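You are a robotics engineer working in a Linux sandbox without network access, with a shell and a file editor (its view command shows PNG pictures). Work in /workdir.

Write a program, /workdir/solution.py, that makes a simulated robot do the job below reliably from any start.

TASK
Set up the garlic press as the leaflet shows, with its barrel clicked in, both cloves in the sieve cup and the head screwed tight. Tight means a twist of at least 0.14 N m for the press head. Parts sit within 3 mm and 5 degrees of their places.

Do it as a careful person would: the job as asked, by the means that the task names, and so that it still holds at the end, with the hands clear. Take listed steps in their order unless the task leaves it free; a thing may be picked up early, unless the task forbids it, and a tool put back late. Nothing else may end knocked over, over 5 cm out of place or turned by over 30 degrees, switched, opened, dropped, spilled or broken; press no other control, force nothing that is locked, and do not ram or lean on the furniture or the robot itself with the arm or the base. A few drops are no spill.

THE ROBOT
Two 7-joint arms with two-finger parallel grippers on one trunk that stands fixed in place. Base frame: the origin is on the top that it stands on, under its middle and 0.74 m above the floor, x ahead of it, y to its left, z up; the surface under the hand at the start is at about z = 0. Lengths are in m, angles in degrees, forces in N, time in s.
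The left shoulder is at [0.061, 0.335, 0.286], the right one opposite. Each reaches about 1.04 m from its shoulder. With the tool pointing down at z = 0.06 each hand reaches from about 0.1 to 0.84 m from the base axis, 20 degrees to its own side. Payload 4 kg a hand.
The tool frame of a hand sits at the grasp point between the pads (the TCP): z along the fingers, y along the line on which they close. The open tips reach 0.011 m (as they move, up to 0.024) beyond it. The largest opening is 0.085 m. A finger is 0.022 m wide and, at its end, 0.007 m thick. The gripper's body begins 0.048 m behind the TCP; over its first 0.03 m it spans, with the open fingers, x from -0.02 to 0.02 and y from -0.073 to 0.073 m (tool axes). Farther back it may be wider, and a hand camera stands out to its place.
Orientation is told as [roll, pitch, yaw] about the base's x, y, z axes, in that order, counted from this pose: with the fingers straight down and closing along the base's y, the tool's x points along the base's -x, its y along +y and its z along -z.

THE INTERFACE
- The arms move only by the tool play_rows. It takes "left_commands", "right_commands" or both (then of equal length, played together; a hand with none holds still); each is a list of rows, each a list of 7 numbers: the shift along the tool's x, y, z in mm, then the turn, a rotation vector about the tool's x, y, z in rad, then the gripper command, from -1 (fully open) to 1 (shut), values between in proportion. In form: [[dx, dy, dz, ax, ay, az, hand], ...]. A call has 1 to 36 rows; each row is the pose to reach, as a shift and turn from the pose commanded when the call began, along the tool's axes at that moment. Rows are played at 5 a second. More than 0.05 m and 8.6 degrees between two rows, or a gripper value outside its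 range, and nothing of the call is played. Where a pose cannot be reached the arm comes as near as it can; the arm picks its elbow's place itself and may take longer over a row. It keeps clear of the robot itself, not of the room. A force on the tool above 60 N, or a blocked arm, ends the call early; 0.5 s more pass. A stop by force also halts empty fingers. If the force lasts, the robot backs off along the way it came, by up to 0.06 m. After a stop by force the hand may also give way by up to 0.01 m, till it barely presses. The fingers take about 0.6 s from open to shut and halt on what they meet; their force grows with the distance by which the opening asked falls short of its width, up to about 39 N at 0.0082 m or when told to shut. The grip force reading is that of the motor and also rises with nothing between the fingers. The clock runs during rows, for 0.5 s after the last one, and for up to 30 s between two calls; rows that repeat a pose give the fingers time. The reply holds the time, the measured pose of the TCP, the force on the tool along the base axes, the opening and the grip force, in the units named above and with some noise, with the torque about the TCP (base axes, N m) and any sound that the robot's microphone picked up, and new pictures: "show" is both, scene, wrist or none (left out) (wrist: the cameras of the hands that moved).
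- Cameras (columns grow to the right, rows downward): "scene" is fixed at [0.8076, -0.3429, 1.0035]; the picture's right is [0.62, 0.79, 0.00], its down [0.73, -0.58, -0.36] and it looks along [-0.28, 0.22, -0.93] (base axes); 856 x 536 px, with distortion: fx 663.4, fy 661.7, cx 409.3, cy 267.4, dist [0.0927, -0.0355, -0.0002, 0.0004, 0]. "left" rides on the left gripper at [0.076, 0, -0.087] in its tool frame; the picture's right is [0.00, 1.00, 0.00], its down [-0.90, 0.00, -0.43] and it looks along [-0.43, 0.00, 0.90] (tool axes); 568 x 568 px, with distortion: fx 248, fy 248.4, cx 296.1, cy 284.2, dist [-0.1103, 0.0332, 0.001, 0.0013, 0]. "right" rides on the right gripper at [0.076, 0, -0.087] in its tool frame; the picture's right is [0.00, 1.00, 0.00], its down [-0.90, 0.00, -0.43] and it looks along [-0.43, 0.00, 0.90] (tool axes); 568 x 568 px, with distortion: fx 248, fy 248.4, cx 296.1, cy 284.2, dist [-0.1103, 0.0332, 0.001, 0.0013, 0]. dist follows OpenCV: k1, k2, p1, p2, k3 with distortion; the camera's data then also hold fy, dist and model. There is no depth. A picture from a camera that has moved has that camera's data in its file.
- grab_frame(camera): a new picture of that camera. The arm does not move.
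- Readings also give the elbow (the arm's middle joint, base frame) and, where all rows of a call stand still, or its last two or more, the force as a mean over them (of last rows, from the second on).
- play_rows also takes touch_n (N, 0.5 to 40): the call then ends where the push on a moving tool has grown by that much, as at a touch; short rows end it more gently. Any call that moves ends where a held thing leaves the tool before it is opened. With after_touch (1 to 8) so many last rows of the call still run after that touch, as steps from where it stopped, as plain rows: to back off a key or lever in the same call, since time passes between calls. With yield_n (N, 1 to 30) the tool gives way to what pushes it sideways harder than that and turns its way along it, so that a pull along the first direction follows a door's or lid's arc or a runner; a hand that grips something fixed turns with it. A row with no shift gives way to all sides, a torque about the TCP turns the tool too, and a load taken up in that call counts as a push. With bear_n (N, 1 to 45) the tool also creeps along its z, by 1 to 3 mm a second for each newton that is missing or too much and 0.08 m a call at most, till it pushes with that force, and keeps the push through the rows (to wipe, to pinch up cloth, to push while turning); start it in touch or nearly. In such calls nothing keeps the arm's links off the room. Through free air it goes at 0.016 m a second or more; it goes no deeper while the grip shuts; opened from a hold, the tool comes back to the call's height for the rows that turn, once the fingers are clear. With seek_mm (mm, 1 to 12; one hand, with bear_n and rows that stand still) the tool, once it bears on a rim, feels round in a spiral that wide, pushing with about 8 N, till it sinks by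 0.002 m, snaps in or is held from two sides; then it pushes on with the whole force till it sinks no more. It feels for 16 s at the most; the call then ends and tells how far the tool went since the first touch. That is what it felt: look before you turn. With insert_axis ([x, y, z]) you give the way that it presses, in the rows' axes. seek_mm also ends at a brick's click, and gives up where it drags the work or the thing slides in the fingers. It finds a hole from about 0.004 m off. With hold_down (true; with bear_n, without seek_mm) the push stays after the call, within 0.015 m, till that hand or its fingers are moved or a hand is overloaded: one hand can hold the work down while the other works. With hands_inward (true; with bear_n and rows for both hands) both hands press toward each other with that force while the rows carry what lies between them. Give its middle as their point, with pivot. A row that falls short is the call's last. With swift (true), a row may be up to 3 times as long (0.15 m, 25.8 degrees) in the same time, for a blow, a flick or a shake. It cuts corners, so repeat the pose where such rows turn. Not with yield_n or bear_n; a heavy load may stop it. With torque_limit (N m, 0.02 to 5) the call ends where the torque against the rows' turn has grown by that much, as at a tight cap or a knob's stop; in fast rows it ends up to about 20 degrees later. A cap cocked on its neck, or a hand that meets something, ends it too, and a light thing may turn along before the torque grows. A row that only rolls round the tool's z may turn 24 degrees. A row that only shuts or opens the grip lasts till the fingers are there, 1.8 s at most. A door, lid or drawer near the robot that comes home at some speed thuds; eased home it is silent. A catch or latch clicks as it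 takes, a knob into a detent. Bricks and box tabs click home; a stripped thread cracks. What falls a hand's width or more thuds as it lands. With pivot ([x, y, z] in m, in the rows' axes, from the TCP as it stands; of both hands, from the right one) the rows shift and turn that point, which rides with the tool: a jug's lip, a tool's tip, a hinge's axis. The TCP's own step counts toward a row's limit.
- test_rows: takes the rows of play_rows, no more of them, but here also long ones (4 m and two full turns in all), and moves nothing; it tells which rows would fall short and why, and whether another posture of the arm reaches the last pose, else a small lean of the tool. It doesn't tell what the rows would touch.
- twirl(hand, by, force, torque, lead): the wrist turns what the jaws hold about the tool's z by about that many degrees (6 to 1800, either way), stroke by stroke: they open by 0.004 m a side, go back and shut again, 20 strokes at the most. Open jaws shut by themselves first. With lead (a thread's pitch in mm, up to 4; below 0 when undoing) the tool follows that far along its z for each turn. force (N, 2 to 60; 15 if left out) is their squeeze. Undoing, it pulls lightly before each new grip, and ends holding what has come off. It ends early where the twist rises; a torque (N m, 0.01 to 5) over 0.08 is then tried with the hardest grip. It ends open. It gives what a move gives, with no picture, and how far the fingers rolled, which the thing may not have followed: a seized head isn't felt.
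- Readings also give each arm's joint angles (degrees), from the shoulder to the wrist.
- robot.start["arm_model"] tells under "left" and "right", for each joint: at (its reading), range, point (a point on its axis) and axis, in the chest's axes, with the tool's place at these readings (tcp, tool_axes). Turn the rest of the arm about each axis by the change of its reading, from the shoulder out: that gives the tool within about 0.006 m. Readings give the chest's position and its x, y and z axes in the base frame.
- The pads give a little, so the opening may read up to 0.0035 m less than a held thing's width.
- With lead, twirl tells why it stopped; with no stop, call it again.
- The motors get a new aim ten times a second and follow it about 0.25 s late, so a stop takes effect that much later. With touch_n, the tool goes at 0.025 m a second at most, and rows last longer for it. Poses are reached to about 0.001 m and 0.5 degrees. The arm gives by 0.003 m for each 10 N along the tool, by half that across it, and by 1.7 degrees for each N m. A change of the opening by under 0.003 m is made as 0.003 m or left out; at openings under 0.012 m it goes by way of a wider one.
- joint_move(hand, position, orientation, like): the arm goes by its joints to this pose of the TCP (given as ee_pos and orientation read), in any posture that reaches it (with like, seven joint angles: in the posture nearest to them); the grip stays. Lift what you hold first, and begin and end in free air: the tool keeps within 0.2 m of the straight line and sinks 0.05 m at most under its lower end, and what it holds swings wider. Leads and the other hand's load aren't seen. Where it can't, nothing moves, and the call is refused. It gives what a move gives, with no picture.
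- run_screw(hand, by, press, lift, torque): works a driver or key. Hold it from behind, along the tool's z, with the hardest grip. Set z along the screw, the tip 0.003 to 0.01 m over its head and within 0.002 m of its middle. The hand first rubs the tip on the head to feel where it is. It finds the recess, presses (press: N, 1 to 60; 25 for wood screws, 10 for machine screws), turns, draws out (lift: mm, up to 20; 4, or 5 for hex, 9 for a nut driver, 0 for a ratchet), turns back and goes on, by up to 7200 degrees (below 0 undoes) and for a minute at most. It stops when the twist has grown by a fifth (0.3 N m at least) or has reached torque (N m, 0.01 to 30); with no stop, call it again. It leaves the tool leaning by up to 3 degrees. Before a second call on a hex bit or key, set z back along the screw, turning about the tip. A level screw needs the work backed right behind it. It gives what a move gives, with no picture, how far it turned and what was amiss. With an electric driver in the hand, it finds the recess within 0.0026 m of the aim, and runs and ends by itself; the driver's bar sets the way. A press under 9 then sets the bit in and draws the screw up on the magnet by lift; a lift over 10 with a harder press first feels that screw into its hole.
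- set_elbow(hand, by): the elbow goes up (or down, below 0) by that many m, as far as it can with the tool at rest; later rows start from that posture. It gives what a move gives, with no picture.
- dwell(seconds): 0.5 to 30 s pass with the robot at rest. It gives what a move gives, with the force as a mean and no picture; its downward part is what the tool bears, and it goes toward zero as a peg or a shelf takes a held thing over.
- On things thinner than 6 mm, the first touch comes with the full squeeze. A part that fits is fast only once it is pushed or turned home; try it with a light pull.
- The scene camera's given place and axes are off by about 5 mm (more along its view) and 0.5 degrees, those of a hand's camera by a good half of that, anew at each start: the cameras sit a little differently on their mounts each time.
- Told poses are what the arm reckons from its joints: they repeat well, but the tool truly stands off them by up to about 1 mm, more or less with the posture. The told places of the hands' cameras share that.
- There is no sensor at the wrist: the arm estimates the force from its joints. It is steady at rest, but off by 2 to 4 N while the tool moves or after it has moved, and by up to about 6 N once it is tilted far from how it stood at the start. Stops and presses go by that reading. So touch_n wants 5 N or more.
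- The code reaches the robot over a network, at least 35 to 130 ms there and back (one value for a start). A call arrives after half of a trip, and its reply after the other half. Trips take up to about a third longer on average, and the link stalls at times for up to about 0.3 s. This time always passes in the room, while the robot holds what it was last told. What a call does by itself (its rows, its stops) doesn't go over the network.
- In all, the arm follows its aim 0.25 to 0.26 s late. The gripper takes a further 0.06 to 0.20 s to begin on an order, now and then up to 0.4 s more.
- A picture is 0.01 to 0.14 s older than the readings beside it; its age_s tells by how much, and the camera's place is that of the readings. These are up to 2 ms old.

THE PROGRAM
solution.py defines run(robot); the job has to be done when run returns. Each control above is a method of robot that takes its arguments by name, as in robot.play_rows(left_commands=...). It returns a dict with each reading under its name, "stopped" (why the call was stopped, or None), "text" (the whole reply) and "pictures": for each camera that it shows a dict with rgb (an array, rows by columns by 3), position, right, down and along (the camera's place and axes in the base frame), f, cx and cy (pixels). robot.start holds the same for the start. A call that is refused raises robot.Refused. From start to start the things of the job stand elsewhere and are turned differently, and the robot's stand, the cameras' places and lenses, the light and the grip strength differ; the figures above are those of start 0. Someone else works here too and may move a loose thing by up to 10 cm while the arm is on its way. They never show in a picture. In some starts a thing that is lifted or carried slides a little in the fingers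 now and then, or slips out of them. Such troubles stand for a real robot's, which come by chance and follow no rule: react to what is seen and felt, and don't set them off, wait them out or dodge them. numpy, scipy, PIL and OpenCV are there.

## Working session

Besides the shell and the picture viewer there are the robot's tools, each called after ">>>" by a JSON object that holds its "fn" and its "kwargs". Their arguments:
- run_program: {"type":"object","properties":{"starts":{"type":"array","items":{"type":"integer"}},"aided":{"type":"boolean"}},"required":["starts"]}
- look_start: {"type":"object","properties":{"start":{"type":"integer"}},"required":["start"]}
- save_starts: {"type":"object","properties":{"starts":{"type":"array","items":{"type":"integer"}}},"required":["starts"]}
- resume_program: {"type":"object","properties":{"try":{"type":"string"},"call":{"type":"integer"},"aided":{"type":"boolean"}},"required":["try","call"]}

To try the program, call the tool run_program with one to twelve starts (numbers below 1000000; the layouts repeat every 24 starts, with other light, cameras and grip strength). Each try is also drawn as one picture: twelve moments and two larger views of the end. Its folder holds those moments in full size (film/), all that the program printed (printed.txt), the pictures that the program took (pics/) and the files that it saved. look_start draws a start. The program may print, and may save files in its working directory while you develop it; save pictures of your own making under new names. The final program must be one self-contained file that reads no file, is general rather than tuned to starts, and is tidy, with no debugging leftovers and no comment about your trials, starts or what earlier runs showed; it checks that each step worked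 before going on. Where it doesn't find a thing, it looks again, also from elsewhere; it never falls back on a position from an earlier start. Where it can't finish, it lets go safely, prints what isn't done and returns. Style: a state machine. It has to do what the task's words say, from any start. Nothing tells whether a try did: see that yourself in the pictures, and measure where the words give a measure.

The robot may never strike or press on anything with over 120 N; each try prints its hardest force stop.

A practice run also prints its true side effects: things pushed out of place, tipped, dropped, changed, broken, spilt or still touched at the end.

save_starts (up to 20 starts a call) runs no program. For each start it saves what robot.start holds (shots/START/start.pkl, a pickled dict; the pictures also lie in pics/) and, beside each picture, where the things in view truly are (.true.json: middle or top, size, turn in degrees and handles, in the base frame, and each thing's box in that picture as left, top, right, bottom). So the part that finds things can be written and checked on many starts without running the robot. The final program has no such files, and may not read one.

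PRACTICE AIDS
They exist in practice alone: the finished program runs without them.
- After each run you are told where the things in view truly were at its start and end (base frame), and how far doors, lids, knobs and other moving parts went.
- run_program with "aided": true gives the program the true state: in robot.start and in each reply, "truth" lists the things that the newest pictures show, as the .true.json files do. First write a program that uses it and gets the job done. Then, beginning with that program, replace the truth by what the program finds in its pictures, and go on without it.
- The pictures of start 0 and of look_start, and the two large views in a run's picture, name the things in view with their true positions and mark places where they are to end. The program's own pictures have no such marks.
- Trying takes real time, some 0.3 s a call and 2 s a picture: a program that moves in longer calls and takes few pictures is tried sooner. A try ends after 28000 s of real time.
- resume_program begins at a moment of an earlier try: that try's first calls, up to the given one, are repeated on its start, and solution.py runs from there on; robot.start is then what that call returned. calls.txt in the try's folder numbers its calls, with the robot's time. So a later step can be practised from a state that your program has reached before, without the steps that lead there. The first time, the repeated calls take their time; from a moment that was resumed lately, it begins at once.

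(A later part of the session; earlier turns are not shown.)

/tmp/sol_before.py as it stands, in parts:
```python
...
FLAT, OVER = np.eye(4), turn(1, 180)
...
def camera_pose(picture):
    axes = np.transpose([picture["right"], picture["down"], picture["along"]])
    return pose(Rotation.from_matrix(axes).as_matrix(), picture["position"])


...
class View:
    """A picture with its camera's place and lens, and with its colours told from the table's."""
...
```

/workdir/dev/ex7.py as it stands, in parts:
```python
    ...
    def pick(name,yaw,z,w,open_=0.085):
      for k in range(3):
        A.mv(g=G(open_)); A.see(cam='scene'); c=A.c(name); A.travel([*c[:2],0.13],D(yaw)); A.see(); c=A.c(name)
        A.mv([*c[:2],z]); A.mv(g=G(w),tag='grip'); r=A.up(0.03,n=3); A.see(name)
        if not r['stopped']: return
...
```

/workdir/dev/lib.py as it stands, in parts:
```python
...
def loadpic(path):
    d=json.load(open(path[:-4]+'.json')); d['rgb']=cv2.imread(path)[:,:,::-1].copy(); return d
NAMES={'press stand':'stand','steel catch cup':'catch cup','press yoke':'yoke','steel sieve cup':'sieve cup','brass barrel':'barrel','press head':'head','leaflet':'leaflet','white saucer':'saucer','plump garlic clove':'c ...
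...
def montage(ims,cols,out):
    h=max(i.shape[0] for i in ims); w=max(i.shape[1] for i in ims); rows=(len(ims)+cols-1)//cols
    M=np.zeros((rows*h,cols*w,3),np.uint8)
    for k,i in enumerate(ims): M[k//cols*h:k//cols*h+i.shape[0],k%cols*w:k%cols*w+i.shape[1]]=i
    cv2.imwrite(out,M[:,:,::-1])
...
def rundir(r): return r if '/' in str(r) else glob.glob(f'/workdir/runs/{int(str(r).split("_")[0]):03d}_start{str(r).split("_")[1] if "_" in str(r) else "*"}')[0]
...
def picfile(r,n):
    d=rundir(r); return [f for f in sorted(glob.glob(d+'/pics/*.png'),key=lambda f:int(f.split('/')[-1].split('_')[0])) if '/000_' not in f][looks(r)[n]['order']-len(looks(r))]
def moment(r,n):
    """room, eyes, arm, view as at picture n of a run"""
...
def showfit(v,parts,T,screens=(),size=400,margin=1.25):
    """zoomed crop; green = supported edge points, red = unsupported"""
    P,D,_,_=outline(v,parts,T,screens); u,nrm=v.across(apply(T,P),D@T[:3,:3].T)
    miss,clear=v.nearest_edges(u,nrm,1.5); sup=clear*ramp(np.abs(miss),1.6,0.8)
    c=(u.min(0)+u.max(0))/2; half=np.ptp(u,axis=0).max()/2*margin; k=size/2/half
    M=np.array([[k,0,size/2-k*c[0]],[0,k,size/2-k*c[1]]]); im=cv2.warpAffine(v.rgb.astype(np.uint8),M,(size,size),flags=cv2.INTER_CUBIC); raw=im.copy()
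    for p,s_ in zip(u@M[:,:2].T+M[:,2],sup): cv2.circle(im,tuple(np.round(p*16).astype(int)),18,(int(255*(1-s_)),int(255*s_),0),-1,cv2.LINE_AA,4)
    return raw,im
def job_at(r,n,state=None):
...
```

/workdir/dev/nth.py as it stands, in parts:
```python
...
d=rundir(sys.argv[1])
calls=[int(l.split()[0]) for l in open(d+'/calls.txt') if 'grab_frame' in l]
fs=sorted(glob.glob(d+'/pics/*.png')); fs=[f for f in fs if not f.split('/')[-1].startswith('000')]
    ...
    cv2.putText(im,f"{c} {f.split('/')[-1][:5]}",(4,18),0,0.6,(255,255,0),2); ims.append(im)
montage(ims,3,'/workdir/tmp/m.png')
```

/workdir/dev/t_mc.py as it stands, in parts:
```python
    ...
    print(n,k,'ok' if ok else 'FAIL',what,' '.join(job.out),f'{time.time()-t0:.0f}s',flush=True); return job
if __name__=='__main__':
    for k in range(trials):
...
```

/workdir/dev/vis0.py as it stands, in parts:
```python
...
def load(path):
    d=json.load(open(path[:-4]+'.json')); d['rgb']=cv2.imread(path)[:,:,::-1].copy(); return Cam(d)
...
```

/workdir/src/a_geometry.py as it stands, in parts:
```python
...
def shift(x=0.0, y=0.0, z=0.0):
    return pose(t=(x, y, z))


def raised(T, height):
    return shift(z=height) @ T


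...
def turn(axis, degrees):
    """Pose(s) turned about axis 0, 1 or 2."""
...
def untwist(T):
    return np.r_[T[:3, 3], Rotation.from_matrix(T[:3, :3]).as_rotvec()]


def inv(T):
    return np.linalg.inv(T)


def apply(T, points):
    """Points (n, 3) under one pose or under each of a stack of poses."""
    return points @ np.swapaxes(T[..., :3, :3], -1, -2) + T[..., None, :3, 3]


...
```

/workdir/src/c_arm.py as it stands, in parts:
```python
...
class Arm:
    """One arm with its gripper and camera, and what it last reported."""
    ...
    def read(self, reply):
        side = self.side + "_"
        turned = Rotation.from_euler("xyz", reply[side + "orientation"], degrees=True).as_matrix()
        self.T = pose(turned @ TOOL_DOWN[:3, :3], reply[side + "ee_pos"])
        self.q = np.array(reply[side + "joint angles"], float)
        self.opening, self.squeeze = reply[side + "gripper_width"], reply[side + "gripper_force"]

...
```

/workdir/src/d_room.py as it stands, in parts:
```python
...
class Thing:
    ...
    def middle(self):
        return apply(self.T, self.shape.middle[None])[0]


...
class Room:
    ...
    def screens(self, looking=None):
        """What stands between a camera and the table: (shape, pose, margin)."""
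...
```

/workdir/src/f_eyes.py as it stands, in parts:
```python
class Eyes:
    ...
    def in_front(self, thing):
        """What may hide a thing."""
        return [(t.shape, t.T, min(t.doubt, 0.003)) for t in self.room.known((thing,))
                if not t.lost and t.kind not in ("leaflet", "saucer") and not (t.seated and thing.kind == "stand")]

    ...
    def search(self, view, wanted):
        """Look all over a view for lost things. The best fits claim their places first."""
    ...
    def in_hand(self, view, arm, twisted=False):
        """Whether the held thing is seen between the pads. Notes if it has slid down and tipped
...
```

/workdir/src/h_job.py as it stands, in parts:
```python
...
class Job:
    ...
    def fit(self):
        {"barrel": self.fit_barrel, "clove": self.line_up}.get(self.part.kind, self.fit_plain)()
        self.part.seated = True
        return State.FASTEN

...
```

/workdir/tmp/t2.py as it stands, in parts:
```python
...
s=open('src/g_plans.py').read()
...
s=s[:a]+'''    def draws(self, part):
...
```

```bash
cd /workdir; grep -n "^def fit" -A75 src/e_vision.py; for s in 185 188; do awk '/STATE FIT head/{f=1} f&&/STATE FASTEN/{exit} f' runs/091_start$s/log.txt | cut -c1-220; done; grep -n '"head"' src/b_things.py src/g_plans.py | cut -c1-200
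```

```text
160:def fit(views, parts, T, spread=ON_TABLE, about=None, screens=(), reach=8, play=CAMERA_PLAY):
161-    """Move the pose T till the parts' edges lie on those in the views. `spread` says how far
162-    it may go along and about the axes of the frame `about`; `play` says the same of the
163-    camera on its mount. Returns the fit and the camera's correction."""
164-    about = shift(*apply(T, parts[0][0].middle[None])[0]) if about is None else about
165-    limits = np.r_[spread, play]
166-    unknown = np.flatnonzero(limits)
167-    x = np.zeros(12)
168-
169-    def placed(x):
170-        return about @ twist(x[:6]) @ inv(about) @ T
171-
172-    slack = max(0.8, 0.0005 * views[0].scale(about[:3, 3])) * (1.4 if parts[0][0].tint == "steel" else 1.0)
173-    reaches = np.maximum(reach * np.array([1, 1, 0.7, 0.45, 0, 0, 0]), slack * np.array([3, 3, 3, 3, 3, 2.5, 2]))
174-    for round_, reach in enumerate(reaches):
175-        if round_ % 3 == 0:
176-            lines = [outline(view, parts, placed(x), screens) for view in views]
177-            if min(len(line[0]) for line in lines) < 6:
178-                return Fit(T, 0.0, 0.0, 0.0, 0.0), np.eye(4)
179-        nudged = [x + 1e-5 * np.eye(12)[i] for i in unknown]
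180-        slopes, facing, misses, clear = [], [], [], []
181-        for view, (points, directions, _, _) in zip(views, lines):
182-            now = placed(x)
183-            pixels, normals = view.across(apply(now, points), directions @ now[:3, :3].T, view.T @ twist(x[6:]))
184-            moved = np.array([view.project(apply(placed(y), points), view.T @ twist(y[6:])) for y in nudged])
185-            slopes.append(np.sum((moved - pixels) * normals, 2).T / 1e-5 * limits[unknown])
186-            for column, values in zip((facing, misses, clear), (normals, *view.nearest_edges(pixels, normals, reach))):
187-                column.append(values)
188-        slopes, facing, misses, clear = (np.concatenate(column) for column in (slopes, facing, misses, clear))
189-        step, off = np.zeros(len(unknown)), x[unknown] / limits[unknown]
190-        for _ in range(4):
191-            weights = clear / (1 + ((misses - slopes @ step) / (0.35 * reach)) ** 2) ** 2 / reach ** 2
192-            stiffness = (slopes.T * weights) @ slopes + np.eye(len(unknown))
193-            step = np.linalg.solve(stiffness, slopes.T @ (weights * misses) - off)
194-        x[unknown] += step * limits[unknown]
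195-    support = clear * ramp(np.abs(misses), 2 * slack, slack)
196-    sure = np.linalg.norm(np.vstack([line[1] for line in lines]), axis=1)
197-    merit = sure @ (support - 0.25) * lines[0][3] / parts[0][0].radius
198-    ways = (facing @ ring(1.0, 24).T) ** 4
199-    firm = np.min(support @ ways / (ways.sum(0) + 1e-9))
200-    return Fit(placed(x), sure @ support / sure.sum(), firm, min(line[2] for line in lines), merit), twist(x[6:])
201-
202-
203-def seeds(view, shape, area, height, count=4):
204-    """The places in an area that look most like a patch of the shape's tint and size on the table."""
205-    tint, cell = shape.tint, max(0.002, shape.radius / 8)
206-    xs, ys = (np.arange(low, high, cell) for low, high in zip(*area))
207-    height += shape.thickness * (0.95 if tint == "steel" else 0.5)
208-    grid = np.stack(np.meshgrid(xs, ys, [height]), -1)[:, :, 0]
209-    pixels = view.project(grid)
210-    free = view.open_at(pixels) & ((grid - view.T[:3, 3]) @ view.T[:3, 2] > 0.02)
211-    inside, width = sample(view.tints[tint], pixels) * free, shape.radius / cell
212-    promise = cv2.GaussianBlur(inside, (0, 0), 0.4 * width) - 1.2 * cv2.GaussianBlur(inside, (0, 0), 1.3 * width)
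213-    promise *= cv2.GaussianBlur(sample(view.table, pixels) * free + 0.15, (0, 0), 1.3 * width)
214-    peaks = (promise > 0.015) & (promise >= cv2.dilate(promise, np.ones((int(width) + 1,) * 2)))
215-    return grid[peaks][np.argsort(-promise[peaks])[:count]]
216-
217-
218-@lru_cache(None)
219-def painted(shape):
220-    """Points on the shape where it has its main tint, and the normals there."""
221-    points = shape.skin(shape.radius / 10)
222-    points = points[Shape(shape.solids[0]).distance(points) < 0.002]
223-    points = points[np.random.default_rng(0).permutation(len(points))[:240]]
224-    return points + 0.0005 * shape.normals(points), shape.normals(points)
225-
226-
227-def likeness(view, shape, T, shifts=np.zeros((1, 3)), screens=()):
228-    """For each shift of a pose, how well (0 to 1) the shape's tint is seen on it and not round it."""
229-    tint, eye = view.tints[shape.tint], apply(inv(T), view.T[None, :3, 3])[0]
230-    points, normals = painted(shape)
231-    shown = ~shape.hides(points, eye, -0.0002)
232-    if shape.tint == "steel":     # an outer face that mirrors the table has the table's colour
233-        rays = unit(points - eye)
234-        mirrored = rays - 2 * np.sum(rays * normals, 1, keepdims=True) * normals
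235-        shown &= (mirrored @ T[2, :3] > 0.1) | (np.sum(points[:, :2] * normals[:, :2], 1) < -0.005)
[252  469.4] STATE FIT head
[253  469.4]    pic right
[253  469.4]       in_hand True m0.79 s0.75 M3.4 m0.45 s0.70 M1.2 vs nominal [ 0.1 -0.   2.8  0.   0.4  0. ] (520.3,-37.4,137.7) lean0.5 yaw-173.6   ERR[ 0.6 -0.5 -0.3] true tilt0 yaw6.0
[253  469.4]       in_hand True m0.79 s0.75 M3.4 m0.79 s0.75 M3.4 vs nominal [ 0.1 -0.   2.7  0.   0.4 -0. ] (520.3,-37.4,137.8) lean0.5 yaw-173.6   ERR[ 0.6 -0.5 -0.2] true tilt0 yaw6.0
[253  469.4]       follow stand True m0.73 s0.63 M4.9 (521.4,-37.4,0.0) lean0.0 yaw6.5 d1.1   ERR[ 0.4 -0.4  0. ] true tilt0 yaw6.0
[254  472.7]     play_ r 2  [521.6, -37.9, 158.3] [-0.1, -0.2, 9.6] F [0.7, -0.5, -1.0] Mz 0.06 w 0.0541 42.3 q7 145.7 
[255  472.7]    pic right
[255  472.7]       in_hand True m0.79 s0.75 M3.4 m0.77 s0.75 M3.2 vs nominal [ 0.1 -0.   2.7  0.   0.4 -0. ] (521.4,-38.0,130.4) lean0.2 yaw-170.4   ERR[1.5 0.1 0.4] true tilt0 yaw9.0
[255  472.7]       in_hand True m0.79 s0.75 M3.3 m0.77 s0.75 M3.2 vs nominal [ 0.4 -0.   2.6 -0.   0.4  0. ] (521.2,-38.0,130.5) lean0.2 yaw-170.4   ERR[1.3 0.1 0.5] true tilt0 yaw9.0
[255  472.7]       follow stand True m0.70 s0.60 M4.2 (521.2,-37.4,0.0) lean0.0 yaw6.5 d1.1   ERR[ 0.2 -0.4  0. ] true tilt0 yaw6.0
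[256  476.2]     play_ r 3  [522.0, -37.3, 148.0] [-0.1, -0.3, 9.6] F [1.3, -0.9, -0.4] Mz 0.03 w 0.0541 43.2 q7 145.3 
[257  477.8]     play_ r 5 {'touch_n': 8} [521.1, -36.9, 137.0] [-0.1, -0.9, 9.6] F [-0.8, -2.3, 3.7] Mz 0.07 w 0.0541 43.1 q7 144.6 
[278  499.0] STATE FIT head
[279  499.0]    pic right
[279  499.0]       in_hand True m0.87 s0.69 M3.5 m0.85 s0.69 M3.4 vs nominal [-0.7  0.   0.3  0.   0.   0. ] (581.3,-200.5,140.3) lean0.2 yaw95.2   ERR[ 0.2 -0.3  0.3] true tilt0 yaw-85.0
[279  499.0]       in_hand True m0.85 s0.70 M3.4 m0.85 s0.69 M3.4 vs nominal [-0.4  0.2  0.3  0.   0.  -0.4] (581.5,-200.1,140.3) lean0.2 yaw95.6   ERR[ 0.4 -0.   0.3] true tilt0 yaw-85.0
[279  499.0]       follow stand True m0.78 s0.65 M5.6 (581.2,-199.4,0.0) lean0.0 yaw95.2 d1.1   ERR[ 0.2 -0.4  0. ] true tilt0 yaw-85.0
[280  502.4]     play_ r 3  [580.5, -199.5, 155.7] [-0.2, 0.2, -82.0] F [0.9, -0.1, -1.9] Mz 0.13 w 0.054 42.2 q7 83.7 
[281  502.4]    pic right
[281  502.4]       in_hand True m0.85 s0.69 M3.4 m0.85 s0.70 M3.4 vs nominal [-0.4  0.2  0.3  0.   0.  -0.4] (580.6,-199.8,130.2) lean0.3 yaw98.4   ERR[-0.2 -0.9  0.2] true tilt0 yaw-82.0
[281  502.4]       in_hand True m0.86 s0.69 M3.5 m0.85 s0.70 M3.4 vs nominal [-0.4  0.2  0.1  0.   0.  -0.3] (580.7,-199.7,130.4) lean0.3 yaw98.3   ERR[-0.2 -0.9  0.4] true tilt0 yaw-82.0
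[281  502.4]       follow stand True m0.78 s0.58 M4.9 (581.2,-199.8,0.0) lean0.0 yaw95.2 d1.1   ERR[ 0.2 -0.8  0. ] true tilt0 yaw-85.0
[282  505.8]     play_ r 3  [580.6, -199.3, 145.6] [-0.2, 0.2, -82.0] F [0.3, -0.5, -2.3] Mz 0.2 w 0.054 41.9 q7 83.7 
[283  507.3]     play_ r 5 {'touch_n': 8} [580.8, -199.4, 134.7] [0.2, -0.2, -82.4] F [0.2, -0.6, 3.3] Mz 0.1 w 0.054 42.4 q7 82.9 
src/b_things.py:34:    "head": Shape(Turned([(0, 11), (24, 11), (24, 0), (27, 0), (27, 14.5), (12.6, 14.5), (12.6, 32.5), (0, 32.5)],
src/b_things.py:47:         "head": [(turn(1, 90), 360), (turn(0, 112), 360), (FLAT, 180)]}
src/g_plans.py:13:         "clove": Seat(0.123, 0.122, 0.070, ANY_SPIN), "head": Seat(0.116, 0.109, 0.105, BOTH_WAYS)}
src/g_plans.py:58:    elif kind == "head":
src/g_plans.py:116:    return (0, -15, 15, -30, 30) if kind == "head" else (0,)
src/g_plans.py:196:                    and (not seats or part.kind not in ("barrel", "head") or self.can_spin(arm, part, q))):
src/g_plans.py:202:        turns = (150 - wound, -110 - wound) if part.kind == "head" else (math.copysign(70, -wound),)
```

```bash
cd /workdir && cat > dev/t_tip.py <<'E'
from lib import *
def final_moment(r, call, ref, refcall):
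    """state of a final-build run at a picture, borrowing the record of a dev run of the same start"""
    d=rundir(r)
    calls=[int(l.split()[0]) for l in open(d+'/calls.txt') if 'grab_frame' in l]
    fs=[f for f in sorted(glob.glob(d+'/pics/*.png')) if '/000_' not in f]
    pic=loadpic(fs[calls.index(call)])
    room,eyes,arm,v=moment(ref,refcall)
    job=job_at(ref,refcall-1,'fit')
    nominal=Arm(eyes.robot,arm.side,None).mount
    arm.T=camera_pose(pic)@inv(nominal)
    arm.hold=job.pick.hold; arm.load.T=arm.T@arm.hold
    v=View(pic,arm.T@arm.mount,[s for s in room.screens(arm) if not isinstance(s[0],Balls)]); v.error=0.004
    return room,eyes,arm,v
if __name__=='__main__':
  ims=[]
  for r,call,ref,rc in [('88_185',221,'91_185',253),('88_185',223,'91_185',253),('88_188',264,'91_188',279),('88_188',266,'91_188',279)]:
    room,eyes,arm,v=final_moment(r,call,ref,rc)
    th=arm.load; nom=arm.hold.copy(); parts,screens=[(th.shape,FLAT)],eyes.in_front(th)
    print(r,call,'tool',arm.T[:3,3])
    def d(T): return np.round(untwist(inv(arm.T)@T@inv(nom))*[1000,1000,1000,57.3,57.3,57.3],1)
    un=fit([v],parts,th.T,np.zeros(6),arm.T,screens,0)[0]; print('  unmoved',round(un.match,2),round(un.merit,2))
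    starts=[raised(th.T,-drop) for drop in (0,0.004,0.009)]+[*(arm.T@turn(1,[-10,10])@arm.hold)]
    for T in starts:
        f=fit([v],parts,T,eyes.IN_HAND,arm.T,screens,6)[0]; print('  ',d(T),'->',d(f.T),round(f.match,2),round(f.merit,2))
    best=max((fit([v],parts,raised(arm.T@turn(1,a)@nom,-z),eyes.IN_HAND,arm.T,screens,6)[0] for a in range(-20,21,5) for z in (0,.003,.006,.009)),key=lambda f:f.merit)
    print('   best',d(best.T),round(best.match,2),round(best.merit,2))
    eyes.in_hand(v,arm); eyes.in_hand(v,arm,twisted=True); print('   program',d(th.T))
    ims+=[showfit(v,parts,th.T,screens)[1],showfit(v,parts,best.T,screens)[1]]
  montage(ims,4,'/workdir/tmp/m.png')
E
dev/py dev/t_tip.py
```

```text
88_185 221 tool [ 0.5213 -0.0376  0.1665]
  unmoved 0.48 1.34
   [ 0.  0.  0.  0.  0. -0.] -> [-1.3  0.   1.4  0.  -0.8 -0. ] 0.56 1.86
   [-0.  0.  4.  0.  0. -0.] -> [-1.8  0.   1.9  0.  -0.9 -0. ] 0.58 1.98
   [-0.  0.  9.  0.  0. -0.] -> [ 0.1  0.   7.4  0.  -0.3 -0. ] 0.37 0.82
   [  0.   0.   0.  -0. -10.  -0.] -> [-0.6  0.  -0.  -0.  -9.9 -0. ] 0.56 2.06
   [-0.  0. -0.  0. 10. -0.] -> [-0.4  0.   1.9  0.   9.5 -0. ] 0.41 0.99
   best [-1.8 -0.   0.6 -0.  -6.6 -0. ] 0.65 2.49
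   program [-0.8  0.2  0.  -0.1 -9.9 -1.1]
88_185 223 tool [ 0.5201 -0.0377  0.1561]
  unmoved 0.56 1.8
   [ 0. -0.  0. -0. -0.  0.] -> [-1.5  0.   1.5 -0.  -0.9  0. ] 0.69 2.61
   [-0.  0.  4. -0. -0.  0.] -> [0.5 0.  2.4 0.  0.5 0. ] 0.49 1.48
   [-0.  0.  9. -0. -0.  0.] -> [-1.1  0.   7.2 -0.  -1.7 -0. ] 0.46 1.45
   [  0.  -0.   0.  -0. -10.   0.] -> [-1.2  0.   0.1 -0.  -8.3 -0. ] 0.6 2.25
   [ 0.  0. -0.  0. 10.  0.] -> [-0.7  0.   1.8  0.   9.6  0. ] 0.47 1.29
   best [-2.7  0.   1.5  0.   2.6  0. ] 0.74 2.85
   program [-1.8  0.1  1.7 -0.  -0.9 -0.2]
88_188 264 tool [ 0.5826 -0.201   0.1659]
  unmoved 0.53 1.57
   [-0. -0.  0.  0.  0. -0.] -> [ 0.3  0.   1.   0.  -0.2  0. ] 0.56 1.78
   [-0.  0.  4.  0.  0. -0.] -> [ 0.1  0.   1.7  0.  -0.5 -0. ] 0.56 1.82
   [-0.  0.  9.  0.  0. -0.] -> [ 0.1  0.   6.6  0.   0.4 -0. ] 0.51 1.7
   [  0.  -0.   0.   0. -10.   0.] -> [  1.2   0.    0.1  -0.  -10.3  -0. ] 0.41 1.03
   [ 0. -0. -0.  0. 10.  0.] -> [-1.1 -0.  -0.1 -0.   9.4 -0. ] 0.49 1.24
   best [ 1.2  0.   3.3 -0.   5.  -0. ] 0.62 2.24
   program [0.4 0.2 0.5 0.  0.  0.4]
88_188 266 tool [ 0.5825 -0.2003  0.1566]
  unmoved 0.53 1.61
   [ 0. -0. -0.  0.  0.  0.] -> [ 0.4 -0.   0.9  0.  -0.4  0. ] 0.56 1.8
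   [-0. -0.  4.  0.  0.  0.] -> [ 0.2 -0.   1.6  0.  -0.5  0. ] 0.55 1.79
   [-0. -0.  9.  0.  0.  0.] -> [ 0.1 -0.   6.6 -0.   0.3  0. ] 0.47 1.42
   [  0.  -0.   0.  -0. -10.   0.] -> [  1.1  -0.    0.1   0.  -10.3   0. ] 0.42 1.08
   [ 0. -0. -0. -0. 10.  0.] -> [-1.2 -0.   0.1 -0.   9.4  0. ] 0.5 1.34
   best [ 1.1 -0.   5.  -0.  10.2  0. ] 0.59 2.12
   program [0.4 0.2 0.5 0.  0.  0.4]
```

View /workdir/tmp/m.png

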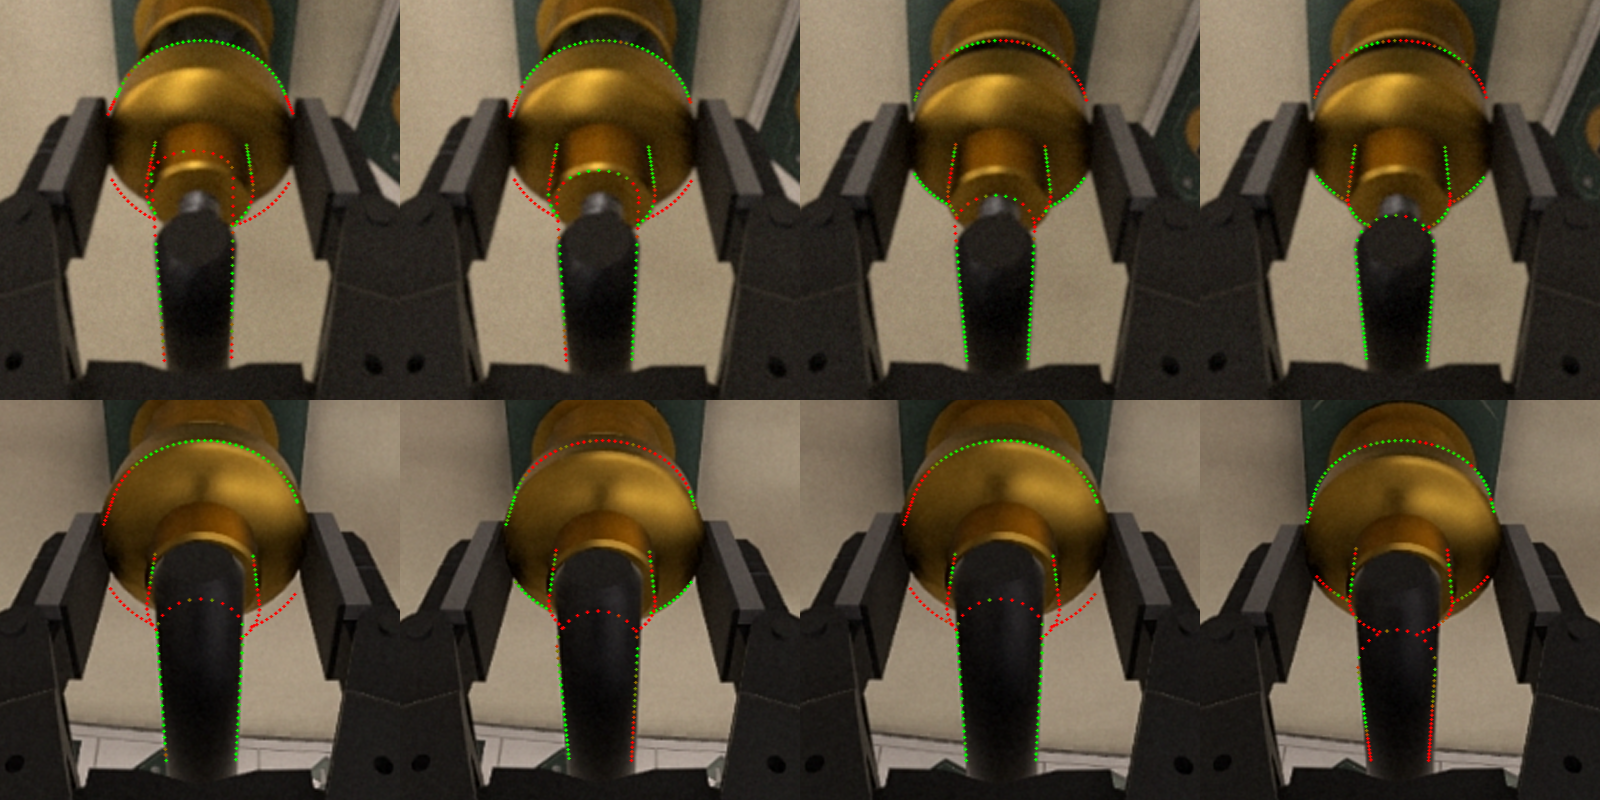

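```bash
cd /workdir && cat > dev/t_tip2.py <<'E'
from t_tip import *
ims=[]
for r,call,ref,rc in [('88_185',221,'91_185',253),('88_185',223,'91_185',253),('88_188',264,'91_188',279),('88_188',266,'91_188',279)]:
    room,eyes,arm,v=final_moment(r,call,ref,rc)
    th=arm.load; nom=arm.hold.copy(); parts,screens=[(th.shape,FLAT)],eyes.in_front(th)
    def d(T): return np.round(untwist(inv(arm.T)@T@inv(nom))*[1000,1000,1000,57.3,57.3,57.3],1)
    t0=time.time()
    F=[fit([v],parts,arm.T@shift(x,0,z)@turn(1,a)@nom,eyes.IN_HAND,arm.T,screens,6)[0] for a in range(-15,16,5) for z in (0,.003,.006) for x in (-.006,-.003,0,.003,.006)]
    F.sort(key=lambda f:-f.merit)
    print(r,call,round((time.time()-t0)/len(F),3),'s a fit')
    for f in F[:5]: print('   ',d(f.T),round(f.match,2),round(f.merit,2))
    ims+=list(showfit(v,parts,F[0].T,screens))
montage(ims,4,'/workdir/tmp/m.png')
E
dev/py dev/t_tip2.py; sed -n 28,50p src/b_things.py; sed -n 24,75p src/g_plans.py
```

```text
88_185 221 0.077 s a fit
    [-5.4  0.   3.2  0.   1.7 -0. ] 0.89 3.88
    [-5.4 -0.   3.   0.   1.7 -0. ] 0.89 3.8
    [-5.3  0.   2.8  0.   1.7 -0. ] 0.88 3.78
    [-5.1  0.   2.8  0.   1.6 -0. ] 0.88 3.77
    [-5.1  0.   3.   0.   1.6 -0. ] 0.88 3.76
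88_185 223 0.068 s a fit
    [-5.3 -0.   3.1 -0.   1.6 -0. ] 0.88 3.77
    [-5.3 -0.   2.9 -0.   1.6  0. ] 0.87 3.72
    [-5.2  0.   2.8  0.   1.6  0. ] 0.87 3.69
    [-4.9  0.   2.6  0.   1.6  0. ] 0.87 3.68
    [-5.1  0.   2.8  0.   2.4  0. ] 0.86 3.65
88_188 264 0.057 s a fit
    [ 4.8 -0.   2.6  0.  -0.1 -0. ] 0.79 3.6
    [ 4.8  0.   2.4  0.   0.1 -0. ] 0.79 3.57
    [ 4.3  0.   2.4 -0.   0.8 -0. ] 0.78 3.52
    [ 4.3 -0.   2.6 -0.   0.8 -0. ] 0.79 3.49
    [ 4.9 -0.   2.1  0.   0.2 -0. ] 0.77 3.44
88_188 266 0.053 s a fit
    [ 6.4 -0.   1.8  0.  -3.7  0. ] 0.81 3.79
    [ 4.8 -0.   2.5  0.  -0.   0. ] 0.78 3.55
    [ 4.2 -0.   2.5 -0.   1.1  0. ] 0.79 3.52
    [ 4.9  0.   2.2 -0.   0.2  0. ] 0.78 3.47
    [ 4.3 -0.   2.3 -0.   1.1  0. ] 0.79 3.46
    "barrel": Shape(Turned([(15.3, 0), (21.7, 0), (21.7, 23.3), (28.5, 23.3), (28.5, 26.2), (23, 26.2), (23, 56.8),
                            (21.2, 58), (21.2, 3), (15.3, 3)], tint="brass", creases=True),
                    Slab([ring(25.5, 12), ring(21.2, 12)], 10, 23, tint="brass", shows=False)),
    "sieve cup": cup(20, 20, 44, 1.2),
    "clove": Shape(Turned([(0, -13.5), (4.6, -12.6), (6.6, -9), (7.2, -4), (6.6, 1), (4.6, 6), (2, 10.5), (0, 13.5)],
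                          at=turn(1, 90), tint="garlic")),
    "head": Shape(Turned([(0, 11), (24, 11), (24, 0), (27, 0), (27, 14.5), (12.6, 14.5), (12.6, 32.5), (0, 32.5)],
                         tint="brass"),
                  rod(17.5, 1, 11, shows=False), rod(4.7, 32.5, 60, shows=False),
                  rod(6, -26.3, 26.3, at=shift(z=0.064) @ turn(1, 90))),
}

# The ways in which a thing can rest on the table, the usual one first, each with the
# turn about the vertical (degrees) after which it looks the same again.
FLAT, OVER = np.eye(4), turn(1, 180)
RESTS = {"stand": [(FLAT, 180)], "saucer": [(FLAT, 0)], "yoke": [(FLAT, 180)],
         "clove": [(FLAT, 360), (turn(1, 17), 360)], "catch cup": [(FLAT, 0), (turn(1, 81.1), 360), (OVER, 0)],
         "sieve cup": [(FLAT, 0), (turn(1, 90), 360), (OVER, 0)],
         "barrel": [(FLAT, 0), (turn(1, 100.2), 360), (turn(1, 73.1), 360), (OVER, 0)],
         "head": [(turn(1, 90), 360), (turn(0, 112), 360), (FLAT, 180)]}

MAST = Shape(rod(46, 0, 50), rod(36, 50, 90), box(-90, 75, -28, 28, 80, 115),
             box(-22, 16, -18, 18, 0, 900, at=shift(z=0.1) @ turn(1, -13)))
    clear = distances(SHAPES[kind], FLAT, apply(turn(2, spins) @ at, points)).min(1) > 0.0002
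    cost += 0.5 * bool(tilt) + (tilt / 90) ** 2
    return Grip(at, width / 1000, opening / 1000, np.array(spins)[clear], seats, cost)


def round_grips(kind, width, level, tilts, seats_up_to=-1, cost=0.0):
    """Grips across a round part; the pads reach down (from below: up) to the level."""
    for tilt in tilts:
        sine = math.sin(math.radians(tilt))
        tip = (-8 * sine, 0, level + 11 * abs(sine) * (1 if abs(tilt) <= 90 else -1))
        yield make_grip(kind, tip, tilt, width, ANY_SPIN, abs(tilt) <= seats_up_to, cost)


def end_grip(kind, length):
    """A grip from end to end, for a part that has rolled up against something."""
    return make_grip(kind, (0, -4, length / 2), 0, length, ANY_SPIN, False, 2.0, turned=turn(0, 90))


def clove_grip(depth, tilt, about, roll, cost):
    """A grip whose pads reach that far past a clove's thickest place; leaning, they take it near their lower edge."""
    turned = turn(2, about) @ turn(0, roll)
    tip = shift(-3) @ turned @ turn(1, tilt) @ (-np.clip(tilt / 5, -7, 7), 0, -depth, 1)
    return make_grip("clove", tip[:3], tilt, 14.5, BOTH_WAYS, True, cost, 9, turned)


@lru_cache(None)
def grips(kind):
    above, below = np.arange(-90, 91, 15), np.r_[105:181:15, -165:-104:15]
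    if kind == "catch cup":
        found = [*round_grips(kind, 53, 13, above, 30), *round_grips(kind, 53, 28, below)]
    elif kind == "sieve cup":
        found = [*round_grips(kind, 40, 30, above, 45), *round_grips(kind, 40, 20, below), end_grip(kind, 44)]
    elif kind == "barrel":
        found = [*round_grips(kind, 46.6, 27.5, above, 0), *round_grips(kind, 58, 35, below), end_grip(kind, 58)]
    elif kind == "head":
        found = [make_grip(kind, (0, 0, 4.8), 0, 54, BOTH_WAYS, True),
                 *round_grips(kind, 25.2, 16.5, (45, 60, 75, 90, -60, -75, -90)),
                 *round_grips(kind, 54, 17, below, cost=0.5), *round_grips(kind, 54, -3, (75, 90, -75, -90), cost=0.5)]
    elif kind == "yoke":
        found = []
        for tilt in range(-60, 61, 15):
            sine, cosine = math.sin(math.radians(tilt)), math.cos(math.radians(tilt))
            along, level = -11 * np.sign(tilt) * cosine, -3.5 + 11 * abs(sine)
            found.append(make_grip(kind, (along, 0, level), tilt, 72, BOTH_WAYS, abs(tilt) <= 30))
            for end in (1, -1):
                found.append(make_grip(kind, (54 * end + along, 0, level), tilt, 32, BOTH_WAYS, abs(tilt) <= 15, 1.5))
    else:
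        found = [clove_grip(depth, tilt, about, roll, cost + (abs(about) + abs(roll)) / 20)
                 for depth, cost in ((5, 0.0), (4, 0.4), (3, 1.3)) for tilt in range(-60, 61, 15)
                 for about, roll in ((0, 0), (20, 0), (-20, 0), (0, 20), (0, -20), (0, 35), (0, -35))]
    return [grip for grip in found if len(grip.spins)]
```

View /workdir/tmp/m.png

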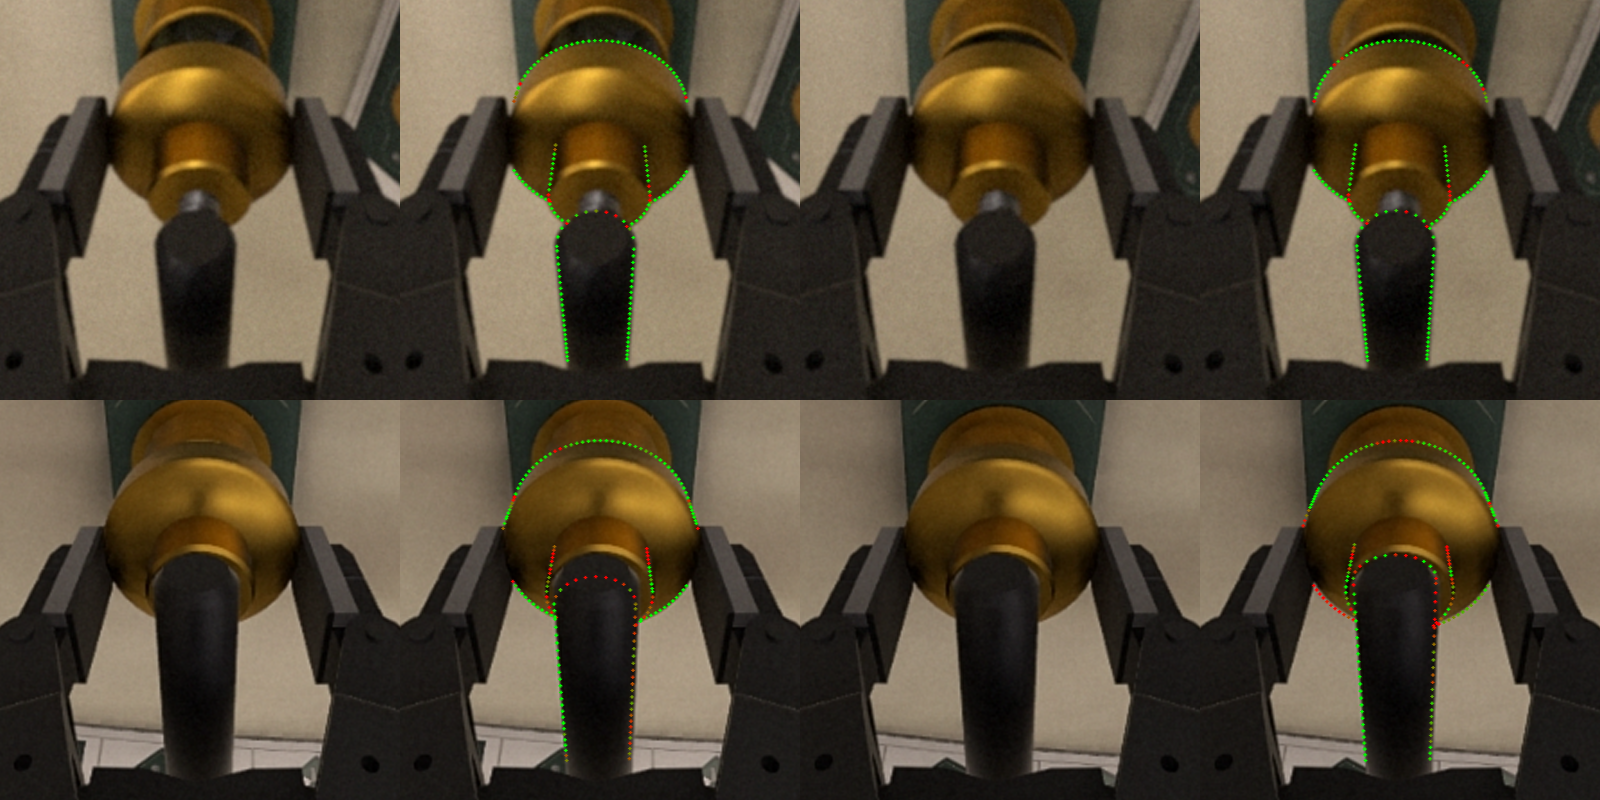

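```bash
cd /workdir; cat > dev/holds.py <<'E'
import glob,re,collections,pickle
rows=[]
for d in sorted(glob.glob('/workdir/runs/0[4-9]*')):
    try: L=open(d+'/log.txt').read().splitlines()
    except: continue
    st=''; first=False
    for l in L:
        if 'STATE' in l: st=l.split('STATE ')[1]; first=True
        m=re.search(r'\[\s*(\d+) .*in_hand (\w+) m([\d.]+) s[\d.]+ M([-\d.]+) m([\d.]+) s[\d.]+ M([-\d.]+) vs nominal \[(.*?)\]',l)
        if m and first and not st.startswith('FASTEN'):
            first=False
            rows.append((d.split('/')[-1],int(m[1]),st,float(m[3]),float(m[5]),[float(x) for x in m[7].split()],l[l.find('ERR'):] if 'ERR' in l else ''))
pickle.dump(rows,open('/workdir/tmp/holds.pkl','wb'))
import numpy as np
by=collections.defaultdict(list)
for r in rows: by[r[2]].append(r)
for k,v in sorted(by.items()):
    m=np.array([r[3] for r in v]); o=np.array([r[5] for r in v])
    print(k,len(v),'match pct 2/10/50',np.percentile(m,[2,10,50]).round(2),'slid z>1.8:',(o[:,2]>1.8).sum(),'|x|>2:',(abs(o[:,0])>2).sum(),'tilt>4:',(abs(o[:,4])>4).sum())
for r in rows:
    if 'head' in r[2] and 'FIT' in r[2] and (r[3]<0.72 or r[5][2]>1.8): print(r)
E
python dev/holds.py
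```

```text
FIT barrel 74 match pct 2/10/50 [0.73 0.77 0.81] slid z>1.8: 0 |x|>2: 0 tilt>4: 0
FIT catch cup 72 match pct 2/10/50 [0.69 0.72 0.78] slid z>1.8: 1 |x|>2: 0 tilt>4: 1
FIT head 74 match pct 2/10/50 [0.65 0.75 0.82] slid z>1.8: 4 |x|>2: 0 tilt>4: 0
FIT sieve cup 75 match pct 2/10/50 [0.73 0.77 0.83] slid z>1.8: 0 |x|>2: 0 tilt>4: 1
FIT yoke 74 match pct 2/10/50 [0.56 0.67 0.77] slid z>1.8: 7 |x|>2: 1 tilt>4: 0
SET_DOWN barrel 6 match pct 2/10/50 [0.48 0.49 0.74] slid z>1.8: 0 |x|>2: 0 tilt>4: 0
SET_DOWN catch cup 4 match pct 2/10/50 [0.89 0.89 0.9 ] slid z>1.8: 0 |x|>2: 0 tilt>4: 0
SET_DOWN head 93 match pct 2/10/50 [0.34 0.63 0.81] slid z>1.8: 16 |x|>2: 25 tilt>4: 4
SET_DOWN sieve cup 6 match pct 2/10/50 [0.59 0.59 0.8 ] slid z>1.8: 2 |x|>2: 1 tilt>4: 4
SET_DOWN yoke 3 match pct 2/10/50 [0.86 0.86 0.87] slid z>1.8: 1 |x|>2: 1 tilt>4: 1
('042_start103', 258, 'FIT head', 0.62, 0.51, [1.3, -0.0, -2.0, 0.0, 0.0, -0.0], '')
('043_start105', 227, 'FIT head', 0.71, 0.63, [0.7, -0.0, 0.1, 0.0, -0.2, -0.0], '')
('056_start139', 234, 'FIT head', 0.86, 0.36, [0.9, -0.0, 3.4, 0.0, 0.7, 0.0], '')
('060_start144', 246, 'FIT head', 0.75, 0.36, [1.1, 0.0, 3.9, -0.0, -0.2, -0.0], '')
('061_start16', 335, 'FIT head', 0.69, 0.8, [-0.2, -0.0, 0.3, 0.0, 0.1, 0.0], 'ERR[-0.2 -0.2 -0.4] true tilt0 yaw166.0')
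('078_start158', 257, 'FIT head', 0.49, 0.16, [-0.2, 0.0, 4.7, -0.0, 0.6, 0.0], '')
('091_start185', 253, 'FIT head', 0.79, 0.45, [0.1, -0.0, 2.8, 0.0, 0.4, 0.0], 'ERR[ 0.6 -0.5 -0.3] true tilt0 yaw6.0')
```

```bash
cd /workdir && cp -r src tmp/src_v4 && cat > dev/t_hold.py <<'E'
# wide in-hand search on logged moments: t_hold.py part nparts
from lib import *
rows=pickle.load(open('/workdir/tmp/holds.pkl','rb'))
k,n=int(sys.argv[1]),int(sys.argv[2]); out=[]
rows=[r for r in rows if r[4]<0.76]
for r in rows[k::n]:
    d='/workdir/runs/'+r[0]
    try: room,eyes,arm,v=moment(d,r[1])
    except Exception as e: continue
    th=arm.load
    if th is None: continue
    nom=arm.hold.copy(); th.T=arm.T@nom; parts,screens=[(th.shape,FLAT)],eyes.in_front(th)
    def dd(T): return np.round(untwist(inv(arm.T)@T@inv(nom))*[1000,1000,1000,57.3,57.3,57.3],1)[[0,2,4]]
    un=fit([v],parts,th.T,np.zeros(6),arm.T,screens,0)[0]
    starts=[raised(th.T,-drop) for drop in (0,0.004,0.009)]+[*(arm.T@turn(1,[-10,10])@arm.hold)]
    best=lambda S:max((fit([v],parts,T,eyes.IN_HAND,arm.T,screens,6)[0] for T in S),key=lambda f:f.merit)
    old=best(starts); t0=time.time()
    new=best([arm.T@shift(x/1000,0,z/1000)@turn(1,a)@nom for a in (-10,0,10) for z in (-3,0,3,6,9) for x in range(-9,10,3)])
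    tr=[t for t in v.truth if NAMES.get(t['name'])==th.kind]
    err=lambda T: np.round(1000*(apply(T,th.shape.middle[None])[0]-tr[0]['centre']),1) if tr else ''
    out.append((r[0],r[1],r[2],un.match,un.merit,old.match,old.merit,dd(old.T),new.match,new.merit,dd(new.T),err(old.T),err(new.T),time.time()-t0))
pickle.dump(out,open(f'/workdir/tmp/hold{k}.pkl','wb'))
E
python - <<'E'
import pickle
rows=pickle.load(open('/workdir/tmp/holds.pkl','rb')); print(len(rows),sum(r[4]<0.76 for r in rows),sum(r[4]<0.72 for r in rows))
E
(timeout 560 dev/py dev/t_hold.py 0 2 & timeout 560 dev/py dev/t_hold.py 1 2; wait); ls -la tmp/hold?.pkl
```

```text
481 197 141
-rw-r--r-- 1 agent agent 57744 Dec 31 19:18 tmp/holds.pkl
```

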